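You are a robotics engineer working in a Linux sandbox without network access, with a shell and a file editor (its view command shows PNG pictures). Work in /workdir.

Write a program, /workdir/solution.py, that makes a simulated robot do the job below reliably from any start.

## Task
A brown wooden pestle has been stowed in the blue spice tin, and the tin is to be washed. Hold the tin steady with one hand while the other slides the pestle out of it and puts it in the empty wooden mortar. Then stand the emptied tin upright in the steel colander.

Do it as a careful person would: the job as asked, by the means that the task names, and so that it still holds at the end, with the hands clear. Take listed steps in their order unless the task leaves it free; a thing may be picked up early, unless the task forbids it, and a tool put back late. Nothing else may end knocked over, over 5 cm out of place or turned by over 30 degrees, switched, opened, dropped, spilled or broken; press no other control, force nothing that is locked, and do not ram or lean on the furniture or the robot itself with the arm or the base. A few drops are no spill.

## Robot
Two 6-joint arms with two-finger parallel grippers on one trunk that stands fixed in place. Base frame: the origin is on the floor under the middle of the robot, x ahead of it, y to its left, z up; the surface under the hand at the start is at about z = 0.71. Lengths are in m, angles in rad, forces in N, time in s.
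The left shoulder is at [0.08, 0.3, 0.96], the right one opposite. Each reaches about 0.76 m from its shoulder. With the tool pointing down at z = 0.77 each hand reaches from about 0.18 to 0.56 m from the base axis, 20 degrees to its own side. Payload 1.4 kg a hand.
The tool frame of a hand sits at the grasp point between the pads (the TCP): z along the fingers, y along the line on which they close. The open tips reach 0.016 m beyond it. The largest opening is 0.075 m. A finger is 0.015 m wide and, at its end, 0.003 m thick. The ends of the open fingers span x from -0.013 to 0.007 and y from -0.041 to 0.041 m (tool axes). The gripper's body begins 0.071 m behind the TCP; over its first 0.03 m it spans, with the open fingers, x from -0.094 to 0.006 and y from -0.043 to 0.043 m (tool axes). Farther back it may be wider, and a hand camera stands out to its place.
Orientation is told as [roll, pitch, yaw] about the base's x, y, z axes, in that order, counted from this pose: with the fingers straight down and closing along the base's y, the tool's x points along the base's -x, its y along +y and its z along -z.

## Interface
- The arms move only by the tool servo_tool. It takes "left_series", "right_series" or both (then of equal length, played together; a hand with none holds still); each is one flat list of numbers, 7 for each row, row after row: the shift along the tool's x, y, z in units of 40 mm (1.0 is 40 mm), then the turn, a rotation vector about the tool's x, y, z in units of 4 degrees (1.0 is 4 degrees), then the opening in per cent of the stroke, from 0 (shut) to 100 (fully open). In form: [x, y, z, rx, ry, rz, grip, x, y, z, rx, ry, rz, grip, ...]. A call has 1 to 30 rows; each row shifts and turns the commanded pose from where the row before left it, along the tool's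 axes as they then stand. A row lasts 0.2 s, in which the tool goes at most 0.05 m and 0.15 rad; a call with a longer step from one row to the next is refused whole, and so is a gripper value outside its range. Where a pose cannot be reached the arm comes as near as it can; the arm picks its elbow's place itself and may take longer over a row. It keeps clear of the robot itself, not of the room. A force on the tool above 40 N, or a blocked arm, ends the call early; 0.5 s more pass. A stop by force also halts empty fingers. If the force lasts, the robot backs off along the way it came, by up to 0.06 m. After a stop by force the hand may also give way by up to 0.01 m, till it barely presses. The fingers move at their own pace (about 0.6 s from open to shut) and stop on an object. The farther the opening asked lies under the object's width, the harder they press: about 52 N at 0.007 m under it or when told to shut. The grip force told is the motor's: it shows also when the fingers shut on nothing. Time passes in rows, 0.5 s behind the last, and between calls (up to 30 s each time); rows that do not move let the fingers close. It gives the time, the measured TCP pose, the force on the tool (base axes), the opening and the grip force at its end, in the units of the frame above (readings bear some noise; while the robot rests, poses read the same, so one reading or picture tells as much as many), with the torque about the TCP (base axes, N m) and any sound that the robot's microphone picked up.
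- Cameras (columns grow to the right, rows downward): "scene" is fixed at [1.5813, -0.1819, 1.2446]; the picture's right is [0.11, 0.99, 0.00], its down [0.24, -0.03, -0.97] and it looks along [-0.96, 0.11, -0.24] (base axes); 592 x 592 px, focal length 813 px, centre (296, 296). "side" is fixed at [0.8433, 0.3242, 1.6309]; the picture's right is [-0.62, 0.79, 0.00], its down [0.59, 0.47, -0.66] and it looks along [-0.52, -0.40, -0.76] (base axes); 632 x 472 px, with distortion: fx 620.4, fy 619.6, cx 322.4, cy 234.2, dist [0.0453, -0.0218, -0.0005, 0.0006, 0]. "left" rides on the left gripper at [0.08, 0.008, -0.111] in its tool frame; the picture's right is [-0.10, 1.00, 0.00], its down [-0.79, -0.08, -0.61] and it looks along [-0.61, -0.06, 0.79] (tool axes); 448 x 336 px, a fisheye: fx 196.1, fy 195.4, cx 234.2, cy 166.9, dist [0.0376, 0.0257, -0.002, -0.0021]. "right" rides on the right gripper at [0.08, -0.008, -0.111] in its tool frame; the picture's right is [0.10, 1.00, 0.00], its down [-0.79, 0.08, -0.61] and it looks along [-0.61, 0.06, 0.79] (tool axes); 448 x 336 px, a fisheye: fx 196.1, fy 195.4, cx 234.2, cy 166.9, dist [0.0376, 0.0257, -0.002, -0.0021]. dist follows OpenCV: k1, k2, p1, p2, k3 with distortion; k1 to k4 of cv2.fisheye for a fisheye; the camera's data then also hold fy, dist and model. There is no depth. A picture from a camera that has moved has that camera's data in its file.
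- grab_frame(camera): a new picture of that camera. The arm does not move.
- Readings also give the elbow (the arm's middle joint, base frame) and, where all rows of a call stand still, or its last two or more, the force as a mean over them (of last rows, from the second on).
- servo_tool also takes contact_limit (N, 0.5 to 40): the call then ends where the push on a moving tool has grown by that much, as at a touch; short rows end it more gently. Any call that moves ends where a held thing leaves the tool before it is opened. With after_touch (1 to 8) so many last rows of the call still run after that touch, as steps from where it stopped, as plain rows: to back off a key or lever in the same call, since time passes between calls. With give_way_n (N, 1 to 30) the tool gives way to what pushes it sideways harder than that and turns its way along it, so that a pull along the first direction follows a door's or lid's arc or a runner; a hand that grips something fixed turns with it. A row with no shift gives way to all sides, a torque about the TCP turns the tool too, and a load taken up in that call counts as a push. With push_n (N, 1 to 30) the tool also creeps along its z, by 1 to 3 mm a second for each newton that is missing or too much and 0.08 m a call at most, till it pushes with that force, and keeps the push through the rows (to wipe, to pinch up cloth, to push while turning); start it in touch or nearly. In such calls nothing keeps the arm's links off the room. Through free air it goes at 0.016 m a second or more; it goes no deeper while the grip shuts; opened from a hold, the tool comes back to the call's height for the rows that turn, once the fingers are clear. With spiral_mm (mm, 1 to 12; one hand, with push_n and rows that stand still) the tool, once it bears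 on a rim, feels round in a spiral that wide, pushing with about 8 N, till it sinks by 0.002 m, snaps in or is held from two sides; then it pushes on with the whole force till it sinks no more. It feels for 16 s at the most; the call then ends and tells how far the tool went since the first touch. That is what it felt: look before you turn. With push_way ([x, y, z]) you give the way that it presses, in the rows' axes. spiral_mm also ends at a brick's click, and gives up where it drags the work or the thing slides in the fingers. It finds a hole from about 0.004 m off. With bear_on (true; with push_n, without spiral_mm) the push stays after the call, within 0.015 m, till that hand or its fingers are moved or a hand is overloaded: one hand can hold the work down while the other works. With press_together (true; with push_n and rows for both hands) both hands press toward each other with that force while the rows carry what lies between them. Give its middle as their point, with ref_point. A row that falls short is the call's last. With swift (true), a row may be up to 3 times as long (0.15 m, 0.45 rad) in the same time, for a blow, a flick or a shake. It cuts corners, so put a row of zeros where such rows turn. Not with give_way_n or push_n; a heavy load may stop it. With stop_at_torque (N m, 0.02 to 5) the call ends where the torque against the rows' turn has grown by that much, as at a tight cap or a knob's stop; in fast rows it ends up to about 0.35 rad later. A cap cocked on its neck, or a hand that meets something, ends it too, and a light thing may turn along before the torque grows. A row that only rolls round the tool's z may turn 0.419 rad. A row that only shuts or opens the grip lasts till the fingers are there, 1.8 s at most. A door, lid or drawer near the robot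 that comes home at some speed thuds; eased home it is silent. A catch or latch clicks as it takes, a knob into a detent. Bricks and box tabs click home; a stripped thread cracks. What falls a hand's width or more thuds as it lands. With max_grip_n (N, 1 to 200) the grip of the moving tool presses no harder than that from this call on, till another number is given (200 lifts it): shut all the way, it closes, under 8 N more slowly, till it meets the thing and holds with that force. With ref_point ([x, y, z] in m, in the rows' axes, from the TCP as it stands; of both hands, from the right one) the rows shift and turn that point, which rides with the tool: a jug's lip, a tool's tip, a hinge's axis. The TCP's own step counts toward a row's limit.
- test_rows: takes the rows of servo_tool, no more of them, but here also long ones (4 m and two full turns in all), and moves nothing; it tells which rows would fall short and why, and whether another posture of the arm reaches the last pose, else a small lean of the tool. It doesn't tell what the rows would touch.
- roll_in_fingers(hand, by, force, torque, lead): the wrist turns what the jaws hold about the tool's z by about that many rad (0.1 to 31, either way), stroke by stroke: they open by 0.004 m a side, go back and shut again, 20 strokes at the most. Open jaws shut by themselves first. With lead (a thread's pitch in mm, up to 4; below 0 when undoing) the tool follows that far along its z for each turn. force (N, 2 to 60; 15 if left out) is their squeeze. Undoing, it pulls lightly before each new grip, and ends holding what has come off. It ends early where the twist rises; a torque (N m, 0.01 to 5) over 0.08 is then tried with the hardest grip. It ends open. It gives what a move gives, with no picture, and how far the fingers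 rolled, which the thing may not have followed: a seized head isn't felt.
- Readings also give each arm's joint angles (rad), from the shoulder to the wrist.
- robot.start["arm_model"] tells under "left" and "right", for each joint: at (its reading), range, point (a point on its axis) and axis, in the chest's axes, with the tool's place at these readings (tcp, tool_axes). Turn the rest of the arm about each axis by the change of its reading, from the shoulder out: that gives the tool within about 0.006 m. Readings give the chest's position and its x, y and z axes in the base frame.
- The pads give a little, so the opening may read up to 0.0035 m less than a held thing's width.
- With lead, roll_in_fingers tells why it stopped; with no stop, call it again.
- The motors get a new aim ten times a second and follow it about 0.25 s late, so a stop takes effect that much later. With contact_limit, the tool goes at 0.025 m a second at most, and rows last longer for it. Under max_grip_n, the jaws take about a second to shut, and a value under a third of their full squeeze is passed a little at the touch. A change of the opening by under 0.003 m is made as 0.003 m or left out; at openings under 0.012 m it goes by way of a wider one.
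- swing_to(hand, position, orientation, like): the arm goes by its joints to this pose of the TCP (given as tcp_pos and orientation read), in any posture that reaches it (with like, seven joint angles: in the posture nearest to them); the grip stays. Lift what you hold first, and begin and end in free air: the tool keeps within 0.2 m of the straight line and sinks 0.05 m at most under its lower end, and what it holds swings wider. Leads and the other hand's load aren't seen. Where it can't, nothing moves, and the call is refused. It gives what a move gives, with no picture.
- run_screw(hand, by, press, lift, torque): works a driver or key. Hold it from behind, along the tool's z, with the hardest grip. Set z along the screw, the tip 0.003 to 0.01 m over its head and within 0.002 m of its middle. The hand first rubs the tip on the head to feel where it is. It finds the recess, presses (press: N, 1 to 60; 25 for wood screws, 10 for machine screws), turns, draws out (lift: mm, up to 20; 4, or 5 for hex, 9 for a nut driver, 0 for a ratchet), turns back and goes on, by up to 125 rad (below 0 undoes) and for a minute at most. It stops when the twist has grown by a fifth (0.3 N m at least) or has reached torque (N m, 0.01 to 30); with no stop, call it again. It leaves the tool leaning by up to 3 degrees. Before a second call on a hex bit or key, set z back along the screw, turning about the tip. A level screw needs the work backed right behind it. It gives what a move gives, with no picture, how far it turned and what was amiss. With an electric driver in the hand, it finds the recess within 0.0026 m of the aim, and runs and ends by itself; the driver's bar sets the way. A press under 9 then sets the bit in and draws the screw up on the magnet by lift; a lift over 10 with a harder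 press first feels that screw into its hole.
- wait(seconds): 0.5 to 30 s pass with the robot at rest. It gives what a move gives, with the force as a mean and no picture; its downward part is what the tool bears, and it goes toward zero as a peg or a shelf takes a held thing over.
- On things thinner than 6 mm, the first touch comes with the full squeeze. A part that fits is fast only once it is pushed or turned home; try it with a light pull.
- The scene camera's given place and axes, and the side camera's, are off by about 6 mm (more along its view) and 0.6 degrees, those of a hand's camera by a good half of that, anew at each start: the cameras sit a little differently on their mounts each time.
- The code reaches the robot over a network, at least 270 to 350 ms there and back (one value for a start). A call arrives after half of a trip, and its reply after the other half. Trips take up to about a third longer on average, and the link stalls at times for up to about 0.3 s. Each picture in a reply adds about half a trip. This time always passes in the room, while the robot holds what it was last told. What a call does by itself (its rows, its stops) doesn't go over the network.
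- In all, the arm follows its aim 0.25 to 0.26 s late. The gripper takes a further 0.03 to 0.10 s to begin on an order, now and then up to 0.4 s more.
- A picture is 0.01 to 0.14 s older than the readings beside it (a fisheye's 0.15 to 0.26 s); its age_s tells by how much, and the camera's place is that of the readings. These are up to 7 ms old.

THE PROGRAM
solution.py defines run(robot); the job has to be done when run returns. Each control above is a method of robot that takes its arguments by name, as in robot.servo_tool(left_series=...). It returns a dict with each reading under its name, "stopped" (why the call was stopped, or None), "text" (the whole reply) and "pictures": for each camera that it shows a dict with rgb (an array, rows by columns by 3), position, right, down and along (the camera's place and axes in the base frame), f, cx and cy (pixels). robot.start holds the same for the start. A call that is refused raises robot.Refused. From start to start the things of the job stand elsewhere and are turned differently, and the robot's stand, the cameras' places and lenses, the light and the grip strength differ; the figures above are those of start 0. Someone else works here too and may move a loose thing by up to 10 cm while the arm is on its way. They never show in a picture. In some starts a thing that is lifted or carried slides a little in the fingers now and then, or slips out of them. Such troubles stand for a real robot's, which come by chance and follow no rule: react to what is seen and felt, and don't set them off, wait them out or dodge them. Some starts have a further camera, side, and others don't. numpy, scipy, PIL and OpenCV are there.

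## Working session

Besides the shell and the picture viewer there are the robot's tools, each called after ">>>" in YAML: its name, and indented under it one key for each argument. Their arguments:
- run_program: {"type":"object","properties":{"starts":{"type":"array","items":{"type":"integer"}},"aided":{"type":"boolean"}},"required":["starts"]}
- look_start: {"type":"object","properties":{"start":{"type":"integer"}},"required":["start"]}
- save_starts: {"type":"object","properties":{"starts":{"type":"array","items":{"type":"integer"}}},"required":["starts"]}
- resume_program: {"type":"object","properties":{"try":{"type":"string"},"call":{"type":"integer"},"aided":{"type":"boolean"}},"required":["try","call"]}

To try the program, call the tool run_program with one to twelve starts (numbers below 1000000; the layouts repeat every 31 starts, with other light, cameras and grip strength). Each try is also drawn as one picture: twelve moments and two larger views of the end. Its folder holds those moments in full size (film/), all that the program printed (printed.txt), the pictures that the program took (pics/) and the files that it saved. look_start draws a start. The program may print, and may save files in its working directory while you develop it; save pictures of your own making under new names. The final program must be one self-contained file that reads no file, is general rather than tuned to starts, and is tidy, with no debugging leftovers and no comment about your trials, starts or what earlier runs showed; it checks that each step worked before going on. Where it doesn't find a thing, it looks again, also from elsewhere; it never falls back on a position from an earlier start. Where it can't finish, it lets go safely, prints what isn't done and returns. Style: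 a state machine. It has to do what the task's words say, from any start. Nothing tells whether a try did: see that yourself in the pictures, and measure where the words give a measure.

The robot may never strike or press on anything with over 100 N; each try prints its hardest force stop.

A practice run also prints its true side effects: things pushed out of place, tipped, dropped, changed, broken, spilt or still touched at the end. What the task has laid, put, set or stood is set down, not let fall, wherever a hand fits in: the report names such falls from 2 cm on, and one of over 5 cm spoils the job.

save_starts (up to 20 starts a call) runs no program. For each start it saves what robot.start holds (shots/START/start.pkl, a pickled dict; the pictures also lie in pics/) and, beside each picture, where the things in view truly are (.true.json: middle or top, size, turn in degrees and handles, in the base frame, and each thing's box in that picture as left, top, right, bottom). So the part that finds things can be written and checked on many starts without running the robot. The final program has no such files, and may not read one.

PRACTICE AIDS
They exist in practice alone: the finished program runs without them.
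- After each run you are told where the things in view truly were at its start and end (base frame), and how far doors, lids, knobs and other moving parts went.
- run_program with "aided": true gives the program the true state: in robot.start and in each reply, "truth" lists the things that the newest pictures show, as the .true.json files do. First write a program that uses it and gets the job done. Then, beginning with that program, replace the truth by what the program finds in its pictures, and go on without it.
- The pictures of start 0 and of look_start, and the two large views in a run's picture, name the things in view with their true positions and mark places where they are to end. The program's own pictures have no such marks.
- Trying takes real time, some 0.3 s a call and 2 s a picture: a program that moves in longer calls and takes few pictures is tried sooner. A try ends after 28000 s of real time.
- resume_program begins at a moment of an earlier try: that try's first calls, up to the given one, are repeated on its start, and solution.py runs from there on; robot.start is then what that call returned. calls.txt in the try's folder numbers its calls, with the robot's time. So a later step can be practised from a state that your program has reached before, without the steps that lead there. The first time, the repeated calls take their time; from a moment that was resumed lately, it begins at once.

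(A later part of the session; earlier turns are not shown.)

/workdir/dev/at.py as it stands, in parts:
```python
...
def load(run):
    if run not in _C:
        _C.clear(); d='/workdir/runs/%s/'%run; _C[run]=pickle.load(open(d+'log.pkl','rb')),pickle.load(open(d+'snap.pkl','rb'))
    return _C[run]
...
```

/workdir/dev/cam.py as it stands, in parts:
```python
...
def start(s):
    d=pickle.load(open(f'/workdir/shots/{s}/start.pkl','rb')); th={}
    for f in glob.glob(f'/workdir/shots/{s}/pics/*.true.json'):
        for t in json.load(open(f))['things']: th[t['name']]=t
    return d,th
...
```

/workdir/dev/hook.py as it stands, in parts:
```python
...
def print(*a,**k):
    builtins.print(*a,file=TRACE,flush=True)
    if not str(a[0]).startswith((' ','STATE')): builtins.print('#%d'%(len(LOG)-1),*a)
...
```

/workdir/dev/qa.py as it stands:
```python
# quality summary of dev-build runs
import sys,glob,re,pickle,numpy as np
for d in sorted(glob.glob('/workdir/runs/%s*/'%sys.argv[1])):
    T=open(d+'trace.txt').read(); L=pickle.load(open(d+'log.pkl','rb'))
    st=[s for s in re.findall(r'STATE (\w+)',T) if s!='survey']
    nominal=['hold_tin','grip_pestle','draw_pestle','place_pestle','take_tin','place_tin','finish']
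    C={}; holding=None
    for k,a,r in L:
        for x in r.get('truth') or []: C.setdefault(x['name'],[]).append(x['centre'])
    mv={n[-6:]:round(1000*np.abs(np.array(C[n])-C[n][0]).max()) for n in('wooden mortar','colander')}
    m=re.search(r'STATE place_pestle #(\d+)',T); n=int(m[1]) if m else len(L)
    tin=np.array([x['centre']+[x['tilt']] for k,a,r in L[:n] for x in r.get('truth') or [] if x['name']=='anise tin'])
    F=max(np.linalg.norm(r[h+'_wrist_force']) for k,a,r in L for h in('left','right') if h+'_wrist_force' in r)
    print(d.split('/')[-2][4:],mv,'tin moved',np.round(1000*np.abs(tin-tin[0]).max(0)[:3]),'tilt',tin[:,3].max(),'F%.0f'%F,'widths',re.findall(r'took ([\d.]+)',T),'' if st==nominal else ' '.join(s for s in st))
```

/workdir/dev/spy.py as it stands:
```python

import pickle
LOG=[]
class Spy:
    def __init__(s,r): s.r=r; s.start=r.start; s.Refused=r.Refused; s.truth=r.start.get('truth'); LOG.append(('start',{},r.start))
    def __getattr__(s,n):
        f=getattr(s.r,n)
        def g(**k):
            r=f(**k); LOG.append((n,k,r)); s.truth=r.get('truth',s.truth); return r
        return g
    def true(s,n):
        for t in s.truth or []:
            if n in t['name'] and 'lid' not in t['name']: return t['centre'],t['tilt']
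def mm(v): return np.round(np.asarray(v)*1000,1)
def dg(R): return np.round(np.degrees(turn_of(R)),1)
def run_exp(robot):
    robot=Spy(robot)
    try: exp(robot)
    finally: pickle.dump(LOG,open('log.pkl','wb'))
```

>>> run_program:
  starts: [403,404,405,406,407,408,409,410,411,412,413,414]

```text
start 403: the program ran to its end; ended at 179 s after 135 calls; force stops 0; side effects: none; picture: runs/024_start403/film.png
truly, at the start (base frame, m): anise tin middle [0.54, -0.045, 0.79], turned -90.0 degrees; wooden pestle middle [0.54, -0.045, 0.826], turned -90.0 degrees; wooden mortar middle [0.514, -0.242, 0.761], turned 46.0 degrees; colander middle [0.443, 0.179, 0.772], turned -178.0 degrees; tin lid middle [0.42, -0.445, 0.72], turned -90.0 degrees; jar lid middle [0.765, -0.287, 0.785], turned -20.0 degrees; bottle cap middle [0.774, -0.387, 0.902], turned -90.0 degrees; sugar jar middle [0.764, -0.287, 0.746], turned -20.0 degrees; jar lid middle [0.769, -0.198, 0.785], turned -80.0 degrees; fish sauce bottle middle [0.774, -0.387, 0.81], turned -90.0 degrees; salt jar middle [0.769, -0.197, 0.746], turned -80.0 degrees; wind guard middle [0.45, -0.715, 0.809], turned -90.0 degrees; clay pot middle [0.445, -0.735, 0.844], turned -115.0 degrees
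truly, at the end (base frame, m): anise tin middle [0.446, 0.177, 0.812], turned -94.0 degrees; wooden pestle middle [0.502, -0.275, 0.818], turned -102.0 degrees; wooden mortar middle [0.514, -0.242, 0.761], turned 46.0 degrees; colander middle [0.443, 0.179, 0.772], turned -178.0 degrees; tin lid middle [0.42, -0.445, 0.72], turned -90.0 degrees
Done: the pestle is in the mortar and the tin stands in the colander.

start 404: the program ran to its end; ended at 213 s after 169 calls; force stops 0; side effects: none; picture: runs/024_start404/film.png
truly, at the start (base frame, m): anise tin middle [0.674, 0.0, 0.79], turned -90.0 degrees; wooden pestle middle [0.674, 0.0, 0.826], turned -90.0 degrees; wooden mortar middle [0.611, -0.189, 0.761], turned 62.0 degrees; colander middle [0.511, 0.244, 0.772], turned -99.0 degrees; tin lid middle [0.554, -0.4, 0.72], turned -90.0 degrees; wind guard middle [0.5, -0.715, 0.809], turned -90.0 degrees; clay pot middle [0.495, -0.735, 0.844], turned -115.0 degrees
truly, at the end (base frame, m): anise tin middle [0.513, 0.24, 0.812], turned -78.0 degrees; wooden pestle middle [0.598, -0.221, 0.818], turned -89.0 degrees; wooden mortar middle [0.611, -0.189, 0.761], turned 62.0 degrees; colander middle [0.511, 0.244, 0.772], turned -99.0 degrees; tin lid middle [0.554, -0.4, 0.72], turned -90.0 degrees
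truly, parts that move: cartridge cover turns from 0 (shut) to 100 (open) degrees: -0 at the start, -0 to -0 on the way, -0 at the end
take_tin: the tin slid in the fingers
Done: the pestle is in the mortar and the tin stands in the colander.

start 405: the program ran to its end; ended at 179 s after 144 calls; force stops 0; side effects: none; picture: runs/024_start405/film.png
truly, at the start (base frame, m): anise tin middle [0.59, -0.062, 0.79], turned -90.0 degrees; wooden pestle middle [0.59, -0.062, 0.826], turned -90.0 degrees; wooden mortar middle [0.63, -0.314, 0.761], turned -4.0 degrees; colander middle [0.486, 0.251, 0.772], turned -161.0 degrees; tin lid middle [0.47, -0.462, 0.72], turned -90.0 degrees; jar lid middle [0.815, -0.304, 0.785], turned -20.0 degrees; wind guard middle [0.5, -0.715, 0.809], turned -90.0 degrees; bottle cap middle [0.824, -0.404, 0.902], turned -90.0 degrees; sugar jar middle [0.814, -0.304, 0.746], turned -20.0 degrees; jar lid middle [0.819, -0.215, 0.785], turned -80.0 degrees; clay pot middle [0.495, -0.735, 0.844], turned -115.0 degrees
truly, at the end (base frame, m): anise tin middle [0.497, 0.249, 0.812], turned -76.0 degrees; wooden pestle middle [0.603, -0.335, 0.818], turned -95.0 degrees; wooden mortar middle [0.63, -0.314, 0.761], turned -4.0 degrees; colander middle [0.486, 0.251, 0.772], turned -161.0 degrees; tin lid middle [0.47, -0.462, 0.72], turned -90.0 degrees
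truly, parts that move: cartridge lock slides from 0 (shut) to 42 (open) mm: -0 at the start, -0 to -0 on the way, -0 at the end
Done: the pestle is in the mortar and the tin stands in the colander.

start 406: the program ran to its end; ended at 175 s after 136 calls; force stops 0; side effects: none; picture: runs/024_start406/film.png
truly, at the start (base frame, m): anise tin middle [0.662, -0.05, 0.79], turned -90.0 degrees; wooden pestle middle [0.662, -0.05, 0.826], turned -90.0 degrees; wooden mortar middle [0.591, -0.285, 0.761], turned 0.0 degrees; colander middle [0.622, 0.18, 0.772], turned -90.0 degrees; tin lid middle [0.542, -0.45, 0.72], turned -90.0 degrees
truly, at the end (base frame, m): anise tin middle [0.62, 0.182, 0.812], turned -79.0 degrees; wooden pestle middle [0.583, -0.319, 0.818], turned -163.0 degrees; wooden mortar middle [0.591, -0.285, 0.761], turned 0.0 degrees; colander middle [0.622, 0.18, 0.772], turned -90.0 degrees; tin lid middle [0.542, -0.45, 0.72], turned -90.0 degrees
truly, parts that move: cartridge cover turns from 0 (shut) to 100 (open) degrees: -0 at the start, -0 to -0 on the way, -0 at the end
Done: the pestle is in the mortar and the tin stands in the colander.

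start 407: the program ran to its end; ended at 177 s after 135 calls; force stops 0; side effects: none; picture: runs/024_start407/film.png
truly, at the start (base frame, m): anise tin middle [0.56, 0.0, 0.79], turned -90.0 degrees; wooden pestle middle [0.56, 0.0, 0.826], turned -90.0 degrees; wooden mortar middle [0.601, -0.299, 0.761], turned -128.0 degrees; colander middle [0.477, 0.236, 0.772], turned 104.0 degrees; tin lid middle [0.44, -0.4, 0.72], turned -90.0 degrees; bottle cap middle [0.793, -0.342, 0.902], turned -90.0 degrees; jar lid middle [0.784, -0.242, 0.785], turned -20.0 degrees; fish sauce bottle middle [0.793, -0.342, 0.81], turned -90.0 degrees; sugar jar middle [0.783, -0.242, 0.746], turned -20.0 degrees; jar lid middle [0.788, -0.153, 0.785], turned -80.0 degrees; wind guard middle [0.5, -0.715, 0.809], turned -90.0 degrees; salt jar middle [0.788, -0.152, 0.746], turned -80.0 degrees; clay pot middle [0.495, -0.735, 0.844], turned -115.0 degrees
truly, at the end (base frame, m): anise tin middle [0.482, 0.235, 0.812], turned -93.0 degrees; wooden pestle middle [0.57, -0.284, 0.817], turned -156.0 degrees; wooden mortar middle [0.601, -0.299, 0.761], turned -128.0 degrees; colander middle [0.477, 0.236, 0.772], turned 104.0 degrees; tin lid middle [0.44, -0.4, 0.72], turned -90.0 degrees
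Done: the pestle is in the mortar and the tin stands in the colander.

start 408: the program ran to its end; ended at 177 s after 136 calls; force stops 0; side effects: none; picture: runs/024_start408/film.png
truly, at the start (base frame, m): anise tin middle [0.63, 0.0, 0.79], turned -90.0 degrees; wooden pestle middle [0.63, 0.0, 0.826], turned -90.0 degrees; wooden mortar middle [0.613, -0.217, 0.761], turned 99.0 degrees; colander middle [0.488, 0.232, 0.772], turned 2.0 degrees; tin lid middle [0.51, -0.4, 0.72], turned -90.0 degrees; wind guard middle [0.5, -0.715, 0.809], turned -90.0 degrees; clay pot middle [0.495, -0.735, 0.844], turned -115.0 degrees
truly, at the end (base frame, m): anise tin middle [0.493, 0.233, 0.812], turned -90.0 degrees; wooden pestle middle [0.578, -0.215, 0.817], turned -147.0 degrees; wooden mortar middle [0.613, -0.217, 0.761], turned 99.0 degrees; colander middle [0.488, 0.232, 0.772], turned 2.0 degrees; tin lid middle [0.51, -0.4, 0.72], turned -90.0 degrees
Done: the pestle is in the mortar and the tin stands in the colander.

start 409: the program ran to its end; ended at 177 s after 136 calls; force stops 0; side effects: none; picture: runs/024_start409/film.png
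truly, at the start (base frame, m): anise tin middle [0.54, -0.093, 0.79], turned -90.0 degrees; wooden pestle middle [0.54, -0.093, 0.826], turned -90.0 degrees; wooden mortar middle [0.506, -0.252, 0.761], turned 2.0 degrees; colander middle [0.452, 0.215, 0.772], turned -68.0 degrees; tin lid middle [0.42, -0.493, 0.72], turned -90.0 degrees; jar lid middle [0.765, -0.335, 0.785], turned -20.0 degrees; jar lid middle [0.769, -0.246, 0.785], turned -80.0 degrees; sugar jar middle [0.764, -0.335, 0.746], turned -20.0 degrees; bottle cap middle [0.774, -0.435, 0.902], turned -90.0 degrees; salt jar middle [0.769, -0.245, 0.746], turned -80.0 degrees; fish sauce bottle middle [0.774, -0.435, 0.81], turned -90.0 degrees
truly, at the end (base frame, m): anise tin middle [0.453, 0.213, 0.812], turned -59.0 degrees; wooden pestle middle [0.49, -0.283, 0.818], turned -131.0 degrees; wooden mortar middle [0.506, -0.252, 0.761], turned 2.0 degrees; colander middle [0.452, 0.215, 0.772], turned -68.0 degrees; tin lid middle [0.42, -0.493, 0.72], turned -90.0 degrees
Done: the pestle is in the mortar and the tin stands in the colander.

start 410: the program ran to its end; ended at 172 s after 139 calls; force stops 0; side effects: none; picture: runs/024_start410/film.png
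truly, at the start (base frame, m): anise tin middle [0.636, 0.0, 0.79], turned -90.0 degrees; wooden pestle middle [0.636, 0.0, 0.826], turned -90.0 degrees; wooden mortar middle [0.492, -0.195, 0.761], turned 126.0 degrees; colander middle [0.499, 0.331, 0.772], turned 136.0 degrees; tin lid middle [0.516, -0.4, 0.72], turned -90.0 degrees; wind guard middle [0.5, -0.715, 0.809], turned -90.0 degrees; clay pot middle [0.495, -0.735, 0.844], turned -115.0 degrees
truly, at the end (base frame, m): anise tin middle [0.499, 0.333, 0.812], turned -55.0 degrees; wooden pestle middle [0.484, -0.229, 0.818], turned -146.0 degrees; wooden mortar middle [0.492, -0.195, 0.761], turned 125.0 degrees; colander middle [0.499, 0.331, 0.772], turned 136.0 degrees; tin lid middle [0.516, -0.4, 0.72], turned -90.0 degrees
Done: the pestle is in the mortar and the tin stands in the colander.

start 411: the program ran to its end; ended at 240 s after 161 calls; force stops 0; side effects: none; picture: runs/024_start411/film.png
truly, at the start (base frame, m): anise tin middle [0.64, -0.108, 0.79], turned -90.0 degrees; wooden pestle middle [0.64, -0.108, 0.826], turned -90.0 degrees; wooden mortar middle [0.511, -0.277, 0.761], turned 58.0 degrees; colander middle [0.575, 0.113, 0.772], turned 96.0 degrees
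truly, at the end (base frame, m): anise tin middle [0.466, -0.14, 0.79], turned -119.0 degrees; wooden pestle middle [0.468, -0.14, 0.826], turned -119.0 degrees; wooden mortar middle [0.511, -0.277, 0.761], turned 58.0 degrees; colander middle [0.575, 0.113, 0.772], turned 96.0 degrees; tin lid middle [0.52, -0.508, 0.72], turned -90.0 degrees
draw_pestle: the pestle cannot be drawn out
draw_pestle: the pestle cannot be drawn out
draw_pestle: the pestle cannot be drawn out
draw_pestle: the pestle cannot be drawn out
draw_pestle: the pestle cannot be drawn out
draw_pestle: the pestle cannot be drawn out
draw_pestle: the pestle cannot be drawn out
draw_pestle: the pestle cannot be drawn out
draw_pestle: the pestle cannot be drawn out
draw_pestle: the pestle cannot be drawn out
draw_pestle: the pestle cannot be drawn out
draw_pestle: the pestle cannot be drawn out
draw_pestle: the pestle cannot be drawn out
draw_pestle: the pestle cannot be drawn out
Not done: the pestle is not in the mortar.
Not done: the tin does not stand in the colander.

start 412: the program ran to its end; ended at 191 s after 146 calls; force stops 0; side effects: none; picture: runs/024_start412/film.png
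truly, at the start (base frame, m): anise tin middle [0.676, 0.0, 0.79], turned -90.0 degrees; wooden pestle middle [0.676, 0.0, 0.826], turned -90.0 degrees; wooden mortar middle [0.723, -0.307, 0.761], turned 179.0 degrees; colander middle [0.594, 0.256, 0.772], turned -81.0 degrees; tin lid middle [0.556, -0.4, 0.72], turned -90.0 degrees; wind guard middle [0.5, -0.715, 0.809], turned -90.0 degrees; clay pot middle [0.495, -0.735, 0.844], turned -115.0 degrees
truly, at the end (base frame, m): anise tin middle [0.6, 0.257, 0.812], turned -69.0 degrees; wooden pestle middle [0.713, -0.341, 0.818], turned -134.0 degrees; wooden mortar middle [0.723, -0.307, 0.761], turned 179.0 degrees; colander middle [0.594, 0.256, 0.772], turned -81.0 degrees; tin lid middle [0.556, -0.4, 0.72], turned -90.0 degrees
truly, parts that move: cartridge cover turns from 0 (shut) to 100 (open) degrees: -0 at the start, -0 to -0 on the way, -0 at the end
Done: the pestle is in the mortar and the tin stands in the colander.

start 413: the program ran to its end; ended at 188 s after 136 calls; force stops 0; side effects: none; picture: runs/024_start413/film.png
truly, at the start (base frame, m): anise tin middle [0.554, 0.0, 0.79], turned -90.0 degrees; wooden pestle middle [0.554, 0.0, 0.826], turned -90.0 degrees; wooden mortar middle [0.517, -0.148, 0.761], turned 11.0 degrees; colander middle [0.514, 0.23, 0.772], turned -90.0 degrees; tin lid middle [0.434, -0.4, 0.72], turned -90.0 degrees; bottle cap middle [0.788, -0.342, 0.902], turned -90.0 degrees; jar lid middle [0.779, -0.242, 0.785], turned -20.0 degrees; fish sauce bottle middle [0.788, -0.342, 0.81], turned -90.0 degrees; sugar jar middle [0.778, -0.242, 0.746], turned -20.0 degrees; jar lid middle [0.783, -0.153, 0.785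], turned -80.0 degrees; wind guard middle [0.5, -0.715, 0.809], turned -90.0 degrees; salt jar middle [0.783, -0.152, 0.746], turned -80.0 degrees; clay pot middle [0.495, -0.735, 0.844], turned -115.0 degrees
truly, at the end (base frame, m): anise tin middle [0.512, 0.231, 0.812], turned -80.0 degrees; wooden pestle middle [0.504, -0.18, 0.818], turned -85.0 degrees; wooden mortar middle [0.517, -0.148, 0.761], turned 11.0 degrees; colander middle [0.514, 0.23, 0.772], turned -90.0 degrees; tin lid middle [0.434, -0.4, 0.72], turned -90.0 degrees
Done: the pestle is in the mortar and the tin stands in the colander.

start 414: the program ran to its end; ended at 185 s after 137 calls; force stops 0; side effects: none; picture: runs/024_start414/film.png
truly, at the start (base frame, m): anise tin middle [0.54, -0.024, 0.79], turned -90.0 degrees; wooden pestle middle [0.54, -0.024, 0.826], turned -90.0 degrees; wooden mortar middle [0.586, -0.261, 0.761], turned 71.0 degrees; colander middle [0.45, 0.175, 0.772], turned -5.0 degrees
truly, at the end (base frame, m): anise tin middle [0.451, 0.173, 0.812], turned -46.0 degrees; wooden pestle middle [0.556, -0.279, 0.818], turned -113.0 degrees; wooden mortar middle [0.586, -0.261, 0.761], turned 71.0 degrees; colander middle [0.45, 0.175, 0.772], turned -5.0 degrees; tin lid middle [0.42, -0.424, 0.72], turned -90.0 degrees; clay pot middle [0.445, -0.685, 0.844], turned -115.0 degrees; wind guard middle [0.45, -0.665, 0.809], turned -90.0 degrees
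Done: the pestle is in the mortar and the tin stands in the colander.
```

View /workdir/runs/024_start411/film.png

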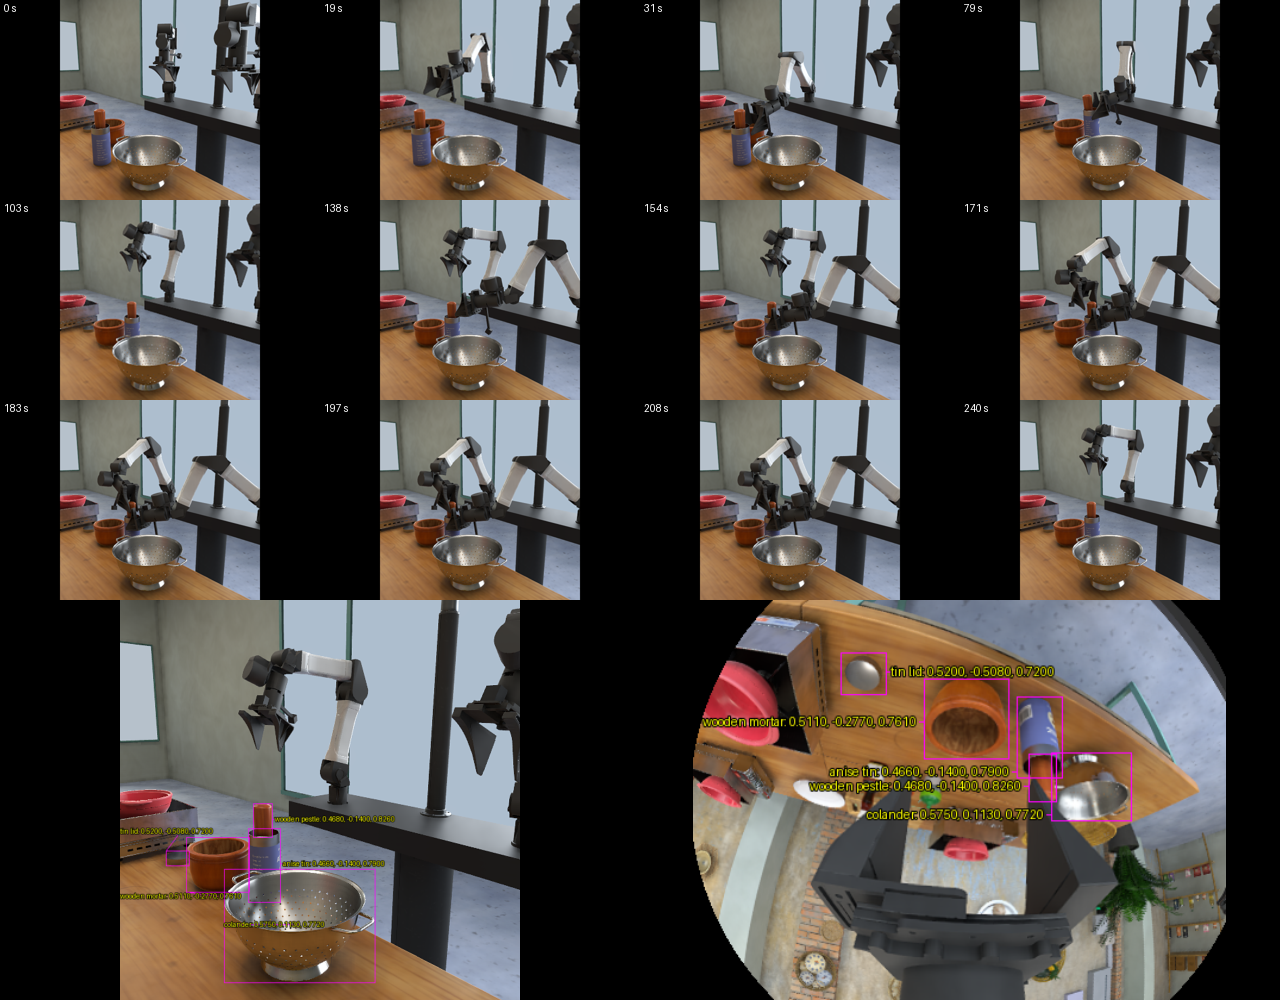

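```bash
cd /workdir; ls runs/024_start411; awk '{printf "%s:%s:%s ", $1,$2,substr($4,1,1)}' runs/024_start411/calls.txt; echo; cat dev/b.sh; ls dev; cat dev/y_*.py 2>/dev/null | head -150
```

```text
calls.txt
film
film.png
pics
printed.txt
solution.py
1:0.3:g 2:0.8:g 3:1.4:g 4:1.9:g 5:6.5:s 6:11.6:s 7:14.1:s 8:18.5:s 9:19.0:g 10:19.6:g 11:20.1:g 12:23.1:s 13:23.5:g 14:24.0:g 15:24.5:g 16:27.5:s 17:27.9:g 18:28.4:g 19:29.0:g 20:31.0:s 21:31.3:g 22:31.9:g 23:32.5:g 24:34.5:s 25:34.9:g 26:35.5:g 27:36.1:g 28:38.3:s 29:38.7:g 30:39.3:g 31:39.9:g 32:42.0:s 33:42.4:g 34:43.0:g 35:43.5:g 36:78.7:s 37:79.2:g 38:79.8:g 39:80.3:g 40:82.6:s 41:83.0:g 42:83.6:g 43:84.4:g 44:86.8:s 45:87.2:g 46:87.8:g 47:88.3:g 48:91.8:s 49:93.5:s 50:95.7:s 51:103.5:s 52:104.7:s 53:105.1:g 54:105.6:g 55:106.2:g 56:106.7:g 57:128.4:s 58:133.4:s 59:133.8:g 60:134.3:g 61:134.8:g 62:137.6:s 63:138.1:g 64:138.6:g 65:139.3:g 66:142.1:s 67:142.5:g 68:143.2:g 69:143.8:g 70:145.8:s 71:146.2:g 72:146.8:g 73:147.4:g 74:149.4:s 75:149.8:g 76:150.5:g 77:151.1:g 78:153.5:s 79:154.0:g 80:154.6:g 81:155.1:g 82:158.4:s 83:163.0:s 84:163.3:g 85:164.0:g 86:164.5:g 87:166.8:s 88:167.2:g 89:167.8:g 90:168.4:g 91:170.3:s 92:170.7:g 93:171.3:g 94:171.8:g 95:173.8:s 96:174.2:g 97:174.7:g 98:175.3:g 99:177.4:s 100:177.8:g 101:178.4:g 102:178.9:g 103:179.7:g 104:180.3:g 105:180.9:g 106:181.4:g 107:182.5:g 108:183.1:g 109:183.6:g 110:184.2:g 111:185.4:g 112:185.9:g 113:186.5:g 114:187.1:g 115:188.2:g 116:188.8:g 117:189.4:g 118:189.9:g 119:191.0:g 120:191.6:g 121:192.1:g 122:192.7:g 123:193.8:g 124:194.3:g 125:194.9:g 126:195.5:g 127:196.7:g 128:197.2:g 129:197.8:g 130:198.3:g 131:199.6:g 132:200.2:g 133:200.8:g 134:201.3:g 135:202.5:g 136:203.1:g 137:203.7:g 138:204.3:g 139:205.4:g 140:206.0:g 141:206.6:g 142:207.1:g 143:208.2:g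 144:208.8:g 145:209.4:g 146:210.0:g 147:211.1:g 148:211.8:g 149:212.3:g 150:212.9:g 151:214.0:g 152:214.6:g 153:215.2:g 154:215.7:g 155:219.0:s 156:220.7:s 157:222.8:s 158:227.9:s 159:229.6:s 160:231.8:s 161:239.6:s 
#!/bin/bash
cd /workdir; cat src/[a-y]_*.py dev/spy.py dev/hook.py "$@" > solution.py
at.py
b.sh
base.py
build.sh
c1.txt
c2.txt
cal.pkl
cam.py
cls.py
cover.py
cover2.py
e1.py
e2.py
e3.py
e4.py
feas.py
feas2.py
final_017.py
final_candidate_1.py
fing.py
fing2.py
hook.py
inj1.py
inj2.py
inj3.py
inj4.py
inject.py
jo.py
jumps.py
lag.py
lag2.py
lag3.py
layouts.txt
lib.py
m1.png
m2.png
mont.py
p1a.txt
p1b.txt
plan0.py
plan1.py
plan2.py
plan_after.txt
plan_before.txt
qa.py
r1.pkl
r2.pkl
refit.py
refit2.py
replay.py
rp.py
rp2.py
rp3.py
rp4.py
s1.txt
s2.txt
same.py
seen.py
slides.py
spy.py
sub.py
surv0.py
t1.py
tr.py
v1.py
var1.py
x1.py
x2.py
x3.py
x4.py
x5.py
x6.py
x7.py
x8.py
x9.py
y1.py
y1_0.pkl
y1_1.pkl
y2.py
y3.py
y4.py
y5.py
y6.py
y7.py
y8.py
```

```bash
cd /workdir; cat dev/plan1.py; cat dev/spy.py dev/hook.py; for r in 017 019 020 021 022; do python dev/qa.py $r 2>/dev/null | grep -n "bring_tin" | cut -c1-400; done
```

```text
from lib import *
class Fake:
    def __init__(s,d): s.start=d
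    def grab_frame(s,camera): return s.start
def park(h):
    h.angles=h.solve(h.park); h.reading=h.chain.forward(h.angles)[0]
def setto(h,g):
    h.angles=g.angles; h.reading=h.chain.forward(g.angles)[0]
if __name__=='__main__':
  for s in map(int,sys.argv[1:]):
    d,th=start(s); R=Fake(d); H=[Hand(R,n) for n in HANDS]; S=Scene(R,H); P=Planner(S); l,r=H; t=time.time(); miss=S.survey(); t1=time.time()
    out=[s,miss,[round(float(x.seen),2) for x in S.things]]
    try:
        park(r); g=P.hold(); t2=time.time()
        if g is None: raise Trouble('no hold')
        out+=['hold',g.azimuth,g.height,'%.2f'%g.cost]
        path=P.route(l,g.pose(0.05,0.13)); t3=time.time(); setto(l,g); l.shape=hand_balls(0.07)
        p=P.pull()
        if p is None: raise Trouble('no pull')
        out+=['pull',p.azimuth,p.pitch,round(0.224-p.height,3),round(1000*apart(l.balls(),p.balls))]
        m=P.in_mortar(p.tool); out+=['mortar',m and (m.azimuth,round(heading(m.R[:,2])),'%.2f'%m.cost)]
        S.pestle.put(m.pose(0,p.tool).then(p.tool.inverse()),S.mortar)
        c=P.carry(); out+=['carry',c and (c.azimuth,c.pitch,'%.2f'%c.cost),'t %.1f %.1f %.1f'%(t1-t,t2-t1,t3-t2)]
    except Trouble as e: out.append(e)
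    print(*out,flush=True)

import pickle
LOG=[]
class Spy:
    def __init__(s,r): s.r=r; s.start=r.start; s.Refused=r.Refused; s.truth=r.start.get('truth'); LOG.append(('start',{},r.start))
    def __getattr__(s,n):
        f=getattr(s.r,n)
        def g(**k):
            r=f(**k); LOG.append((n,k,r)); s.truth=r.get('truth',s.truth); return r
        return g
    def true(s,n):
        for t in s.truth or []:
            if n in t['name'] and 'lid' not in t['name']: return t['centre'],t['tilt']
def mm(v): return np.round(np.asarray(v)*1000,1)
def dg(R): return np.round(np.degrees(turn_of(R)),1)
def run_exp(robot):
    robot=Spy(robot)
    try: exp(robot)
    finally: pickle.dump(LOG,open('log.pkl','wb'))

import time,traceback,builtins
TRACE=open('trace.txt','w')
def print(*a,**k):
    builtins.print(*a,file=TRACE,flush=True)
    if not str(a[0]).startswith((' ','STATE')): builtins.print('#%d'%(len(LOG)-1),*a)
NAMES={'tin':'anise tin','pestle':'wooden pestle','mortar':'wooden mortar','colander':'colander'}
SPY=[None]; SNAP=[]
def _truth(t):
    for x in SPY[0].truth or []:
        if x['name']==NAMES[t.name]: return x
_refine=Scene.refine
def refine(self,views):
    SNAP.append(dict(n=len(LOG),cams=list(views),things={t.name:(t.pose and (t.pose.p,t.pose.R),t.stirred,t.base and t.base.name) for t in self.things},
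        bodies={n:(v.body.p,v.body.R,v.body.spread,v.mount.p,v.mount.R) for n,v in views.items()},balls=np.vstack([h.balls() for h in self.hands])))
    _refine(self,views); out=[]
    SNAP[-1]['after']=dict(things={t.name:t.pose and (t.pose.p,t.pose.R) for t in self.things},bodies={n:(v.body.p,v.body.R) for n,v in views.items()})
    for t in self.things:
        if not t.pose: continue
        x=_truth(t); c=t.pose.out([0,0,t.height/2])
        s='%s %.2f'%(t.name[:3],t.seen)
        if x: s+=' e%s'%(np.round(1000*(c-x['centre'])).astype(int).tolist())+(' t%.0f/%d'%(t.pose.tilt,x['tilt']) if t.name in('tin','pestle') else '')
        else: s+=' %s t%.0f'%(np.round(1000*c).astype(int).tolist(),t.pose.tilt)
        if t.carried: s+=' ih%s'%np.round(1000*t.local.into(np.zeros(3))).astype(int).tolist()
        out.append(s)
    print('  #%d look'%(len(LOG)-1),' | '.join(out),*['%s%s%s'%(h.name[0],np.round(1000*h.error.p).astype(int).tolist(),dg(h.error.R).tolist()) for h in self.hands if h.name in views])
Scene.refine=refine
_follow=Hand.follow
def follow(self,path,**o):
    st=_follow(self,path,**o); G=self.true(self.chain.forward(path[-1])[0]); r=LOG[-1][2]
    print('  #%d %s n%d at'%(len(LOG)-1,self.name[0],len(path)),np.round(self.pose.p,3),'miss',mm(G.into(self.pose.p)),dg(G.R.T@self.pose.R),'F',r[self.name+'_wrist_force'],'w',self.width,st or '')
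    return st
Hand.follow=follow
_take=Job.take
def take(self,g,*a,**k):
    print(' take',g.thing.name,g.hand.name,'h',round(g.height,3),'az',g.azimuth,'pitch',g.pitch,'cost %.2f'%g.cost); _take(self,g,*a,**k); print(' took',g.hand.width,LOG[-4][2].get(g.hand.name+'_grasp_force'))
Job.take=take
_sd=Job.set_down
def sd(self,p):
    print(' place',p.thing.name,np.round(p.foot,3),'az',p.azimuth,'lean',round(heading(p.R[:,2])),'cost %.2f'%p.cost); _sd(self,p)
Job.set_down=sd
for _n in [n for n in vars(Job) if n in('survey','hold_tin','grip_pestle','draw_pestle','place_pestle','regrip_tin','take_tin','place_tin','bring_tin','recover','finish','fetch_pestle','give_up','look_elsewhere','make_room','straighten_pestle')]:
    def _w(n,f):
        def g(self):
            print('STATE',n,'#%d'%(len(LOG)-1),'cpu %.0f'%time.process_time()); return f(self)
        g.__name__=n; setattr(Job,n,g)
    _w(_n,getattr(Job,_n))
def run(robot):
    robot=Spy(robot); SPY[0]=robot
    try: Job(robot).work()
    except Exception: print(traceback.format_exc()[-700:])
    finally: pickle.dump(LOG,open('log.pkl','wb')); pickle.dump(SNAP,open('snap.pkl','wb'))
import sys
3:start16 {'mortar': 0, 'lander': 0} tin moved [105.  25.  42.] tilt 6.0 F17 widths ['0.0707', '0.0707', '0.0403', '0.0699'] hold_tin make_room bring_tin hold_tin grip_pestle draw_pestle place_pestle take_tin place_tin finish
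5:start21 {'mortar': 0, 'lander': 0} tin moved [1. 2. 0.] tilt 0.0 F17 widths ['0.0698', '0.0405', '0.0671', '0.0661', '0.0661'] hold_tin grip_pestle draw_pestle place_pestle take_tin bring_tin take_tin recover take_tin recover take_tin place_tin finish
7:start5 {'mortar': 0, 'lander': 439} tin moved [2. 4. 0.] tilt 0.0 F16 widths ['0.0708', '0.0403', '0.0407', '0.0708', '0.0713'] hold_tin grip_pestle draw_pestle recover grip_pestle draw_pestle place_pestle take_tin place_tin recover place_tin bring_tin recover place_tin bring_tin recover take_tin bring_tin recover place_tin bring_tin recover place_tin bring_tin recover place_tin bring_tin recove
9:start318 {'mortar': 0, 'lander': 0} tin moved [1. 3. 0.] tilt 0.0 F14 widths ['0.0709', '0.0404', '0.0709'] hold_tin grip_pestle draw_pestle place_pestle take_tin bring_tin take_tin place_tin finish
```

```bash
cd /workdir; ls runs/024_start411/pics | tail -12; cat runs/024_start411/pics/$(ls runs/024_start411/pics | grep "right.*json" | tail -1); cat dev/layouts.txt | cut -c1-1500; cat dev/inject.py dev/inj1.py
```

```text
157_left.json
157_left.png
158_right.json
158_right.png
159_scene.json
159_scene.png
160_side.json
160_side.png
161_left.json
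161_left.png
162_right.json
162_right.png
{"position": [0.4749, -0.2679, 0.8835], "right": [-0.9992, -0.0382, 0.0146], "down": [0.0203, -0.1522, 0.9882], "along": [-0.0355, 0.9876, 0.1528], "f": 196.1, "cx": 234.2, "cy": 166.9, "fy": 195.4, "dist": [0.0376, 0.0257, -0.002, -0.0021], "model": "fisheye", "age_s": 0.205}LAYOUTS={0: [0.514, -0.242], 1: [0.611, -0.189], 2: [0.63, -0.314], 3: [0.591, -0.285], 4: [0.601, -0.299], 5: [0.613, -0.217], 6: [0.506, -0.252], 7: [0.492, -0.195], 8: [0.511, -0.277], 9: [0.723, -0.307], 10: [0.517, -0.148], 11: [0.586, -0.261], 12: [0.657, -0.336], 13: [0.561, -0.197], 14: [0.479, -0.184], 15: [0.528, -0.134], 16: [0.586, -0.385], 17: [0.456, -0.205], 18: [0.625, -0.352], 19: [0.508, -0.176], 20: [0.629, -0.225], 21: [0.503, -0.36], 22: [0.694, -0.398], 23: [0.511, -0.283], 24: [0.567, -0.228], 25: [0.598, -0.224], 26: [0.55, -0.307], 27: [0.556, -0.252], 28: [0.643, -0.349], 29: [0.62, -0.209], 30: [0.654, -0.189]}

# development only: let the thing fall at a chosen moment
STATE=['']
for _n in ('draw_pestle','place_pestle','place_tin','take_tin','bring_tin','fetch_pestle','recover','survey'):
    def _w(n,f):
        def g(self):
            STATE[0]=n; return f(self)
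        g.__name__=n; setattr(Job,n,g)
    _w(_n,getattr(Job,_n))
def layout():
    c=[x for x in LOG[0][2]['truth'] if x['name']=='wooden mortar'][0]['centre']
    return min(LAYOUTS,key=lambda k:np.hypot(LAYOUTS[k][0]-c[0],LAYOUTS[k][1]-c[1]))
_follow2=Hand.follow
def follow2(self,path,**o):
    inj=INJECT.get(layout())
    if inj and inj[0]==STATE[0] and self.holds and self.holds.carried and len(path)>8:
        INJECT.pop(layout()); n=max(1,int(len(path)*inj[1]))
        st=_follow2(self,path[:n],**o)
        if st: return st
        self.send([row(Pose(np.zeros(3)),min(OPEN,self.width+0.012))]*2); self.send([row(Pose(np.zeros(3)),0.0)]*3)
        print('injected',inj,np.round(self.holds.pose.p,3),self.width); return 'the held thing left the tool'
    return _follow2(self,path,**o)
Hand.follow=follow2
INJECT={}
```

```bash
cd /workdir; cat dev/lib.py; ls shots | head -50 | tr '\n' ' '; python - <<'E'
import pickle,glob,json
d=pickle.load(open('/workdir/shots/8/start.pkl','rb')) if glob.glob('/workdir/shots/8') else None
print(d.keys()); print(d['arm_model']['right']); print(d['chest position'], d['chest axes'])
E
grep -h "look" runs/021_start318/trace.txt | awk '{print $(NF-5),$(NF-4),$(NF-3),$(NF-2),$(NF-1),$NF}' | head -40
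```

```text
import glob,sys
sys.path.insert(0,'/workdir/dev')
for f in sorted(glob.glob('/workdir/src/[a-y]_*.py')): exec(compile(open(f).read(),f,'exec'))
from cam import start; from mont import mont
import pickle,time
R0=np.diag([-1.,1,-1])
def rpose(r,h): return Pose(r[h+'_tcp_pos'],Rotation.from_euler('xyz',r[h+'_orientation']).as_matrix()@R0)
def cpose(c): return Pose(c['position'],Rotation.from_matrix(np.column_stack([c['right'],c['down'],c['along']])).as_matrix())
def draw(view,sights,k=2,box=None):
    im=cv2.resize(view.lens['rgb'][...,::-1],None,fx=k,fy=k,interpolation=cv2.INTER_CUBIC)
    if view.screen is not None:
        m=cv2.resize((view.screen<5).astype(np.uint8),None,fx=k,fy=k,interpolation=cv2.INTER_NEAREST)
        cv2.drawContours(im,cv2.findContours(m,cv2.RETR_LIST,cv2.CHAIN_APPROX_SIMPLE)[0],-1,(255,0,255),1)
    for s in sights:
        if s.view is not view or not s.count: continue
        for p in view.project(s.body.out(s.points)): cv2.circle(im,tuple(((p+.5)*k-.5).astype(int).tolist()),1,(0,255,0),-1)
        for p,w in zip(s.edges,s.weights):
            if w>0.3: cv2.circle(im,tuple(((p+.5)*k-.5).astype(int).tolist()),1,(0,255,255),-1)
    if box is not None: im=im[box[1]*k:box[3]*k,box[0]*k:box[2]*k]
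    return im
0 1 10 11 12 13 14 15 16 17 18 19 2 20 21 22 23 24 25 26 27 28 29 3 30 31 32 33 34 35 36 37 38 39 4 5 6 7 8 9 dict_keys(['stopped', 'text', 'clock', 'left_tcp_pos', 'left_orientation', 'left_wrist_force', 'left_torque', 'left_grip_width', 'left_grasp_force', 'left_joint angles', 'left_elbow', 'right_tcp_pos', 'right_orientation', 'right_wrist_force', 'right_torque', 'right_grip_width', 'right_grasp_force', 'right_joint angles', 'right_elbow', 'chest position', 'chest axes', 'pictures', 'arm_model'])
{'at': [0.6161, -0.02601, 0.0, 1.63729, 1.54113, 1.56521, 0.61261], 'range': [[-2.58309, 3.01942], [-1.53589, 2.05949], [0.0, 0.0], [0.03491, 3.05433], [-1.53589, 1.53589], [0.03491, 3.10669], [-2.05949, 2.05949]], 'point': [[0.06, -0.3, -0.0409], [0.0763, -0.2884, 0.0], [0.0763, -0.2884, 0.0], [0.0707, -0.2924, 0.2639], [0.2725, -0.1495, 0.3139], [0.3041, -0.1272, 0.2395], [0.2714, -0.1501, 0.2046]], 'axis': [[0.0, 0.0, 1.0], [-0.5779, 0.8161, 0.0], [0.0, 0.0, 0.0], [-0.5779, 0.8161, 0.0], [-0.5779, 0.8161, 0.0], [-0.8161, -0.5778, 0.0109], [-0.0121, -0.0018, -0.9999]], 'slides': [False, False, False, False, False, False, False], 'tcp': [0.2258, -0.1505, 0.0742], 'tool_axes': [[-0.9999, -0.0035, 0.0121], [-0.0035, 1.0, -0.0017], [-0.0121, -0.0018, -0.9999]]}
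[0.0, 0.0001, 0.96] [[1.0, -0.0002, 0.0], [0.0002, 1.0, 0.0], [0.0, 0.0, 1.0]]
-1.1] r[6, 10, -7][2.3, -2.7, 3.2]
-1.0] r[6, 10, -7][2.3, -2.7, 3.2]
t7/0 l[6, 4, -2][2.5, 3.3, 1.9]
t7/0 l[4, 6, 0][3.2, 2.8, 2.3]
t7/0 l[0, 4, -3][3.2, -0.1, 4.2]
t7/0 l[-3, 3, -3][3.1, -0.4, 3.8]
t8/0 l[-3, 4, -9][3.0, -0.1, 3.4]
t8/0 l[-1, 6, -11][3.0, -0.1, 3.4]
t8/0 l[-2, 6, -11][3.0, 0.0, 3.4]
t8/0 r[-1, 10, 2][-0.8, -5.0, 4.9]
t8/0 r[-4, 12, 8][-1.3, -6.5, 5.4]
t8/0 r[-3, 10, 9][-1.3, -6.6, 5.4]
t8/0 r[-5, 11, 9][-1.2, -6.6, 5.4]
t8/0 r[-5, 12, 9][-1.0, -6.5, 5.5]
t8/1 r[-5, 12, 9][-0.8, -6.6, 5.5]
201] r[-8, 13, 8][-0.7, -6.5, 5.4]
217] r[-6, 14, 9][-0.6, -5.9, 5.6]
265] r[-5, 18, 13][0.9, -6.7, 5.3]
201] r[-7, 10, 8][-0.6, -6.3, 5.4]
201] r[-7, 10, 7][-0.6, -6.2, 5.5]
261] r[-6, 17, 9][0.0, -7.1, 5.4]
198] r[-17, 6, 6][-2.9, -8.2, 3.8]
198] r[-16, 11, 2][-3.3, -8.9, 3.8]
239] r[-16, 10, 1][-2.4, -6.8, 5.1]
198] r[-17, 5, 6][-2.9, -8.2, 3.8]
202] r[-16, 7, 5][-3.1, -8.7, 3.4]
243] r[-18, 6, 5][-2.2, -7.9, 4.0]
198] r[-16, 8, 5][-2.7, -8.2, 3.8]
213] r[-17, 7, 6][-2.9, -8.4, 3.6]
264] r[-17, 6, 6][-2.2, -8.0, 3.9]
198] r[-16, 8, 5][-3.2, -8.5, 3.5]
210] r[-17, 9, 4][-4.0, -8.6, 3.3]
253] r[-19, 8, 4][-3.9, -8.3, 3.6]
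3.1] r[9, 5, -3][-1.4, -4.2, 2.7]
3.1] r[9, 5, -3][-1.5, -4.2, 2.7]
t50/50 l[-2, 6, -13][1.4, 0.5, 2.7]
t50/50 l[-2, 4, -9][2.8, 1.2, 3.0]
t50/50 l[-1, 5, -10][2.8, 1.0, 2.9]
t50/50 l[4, 9, -10][1.4, 1.6, 3.3]
t50/50 l[4, 8, -9][1.8, 2.1, 3.5]
```

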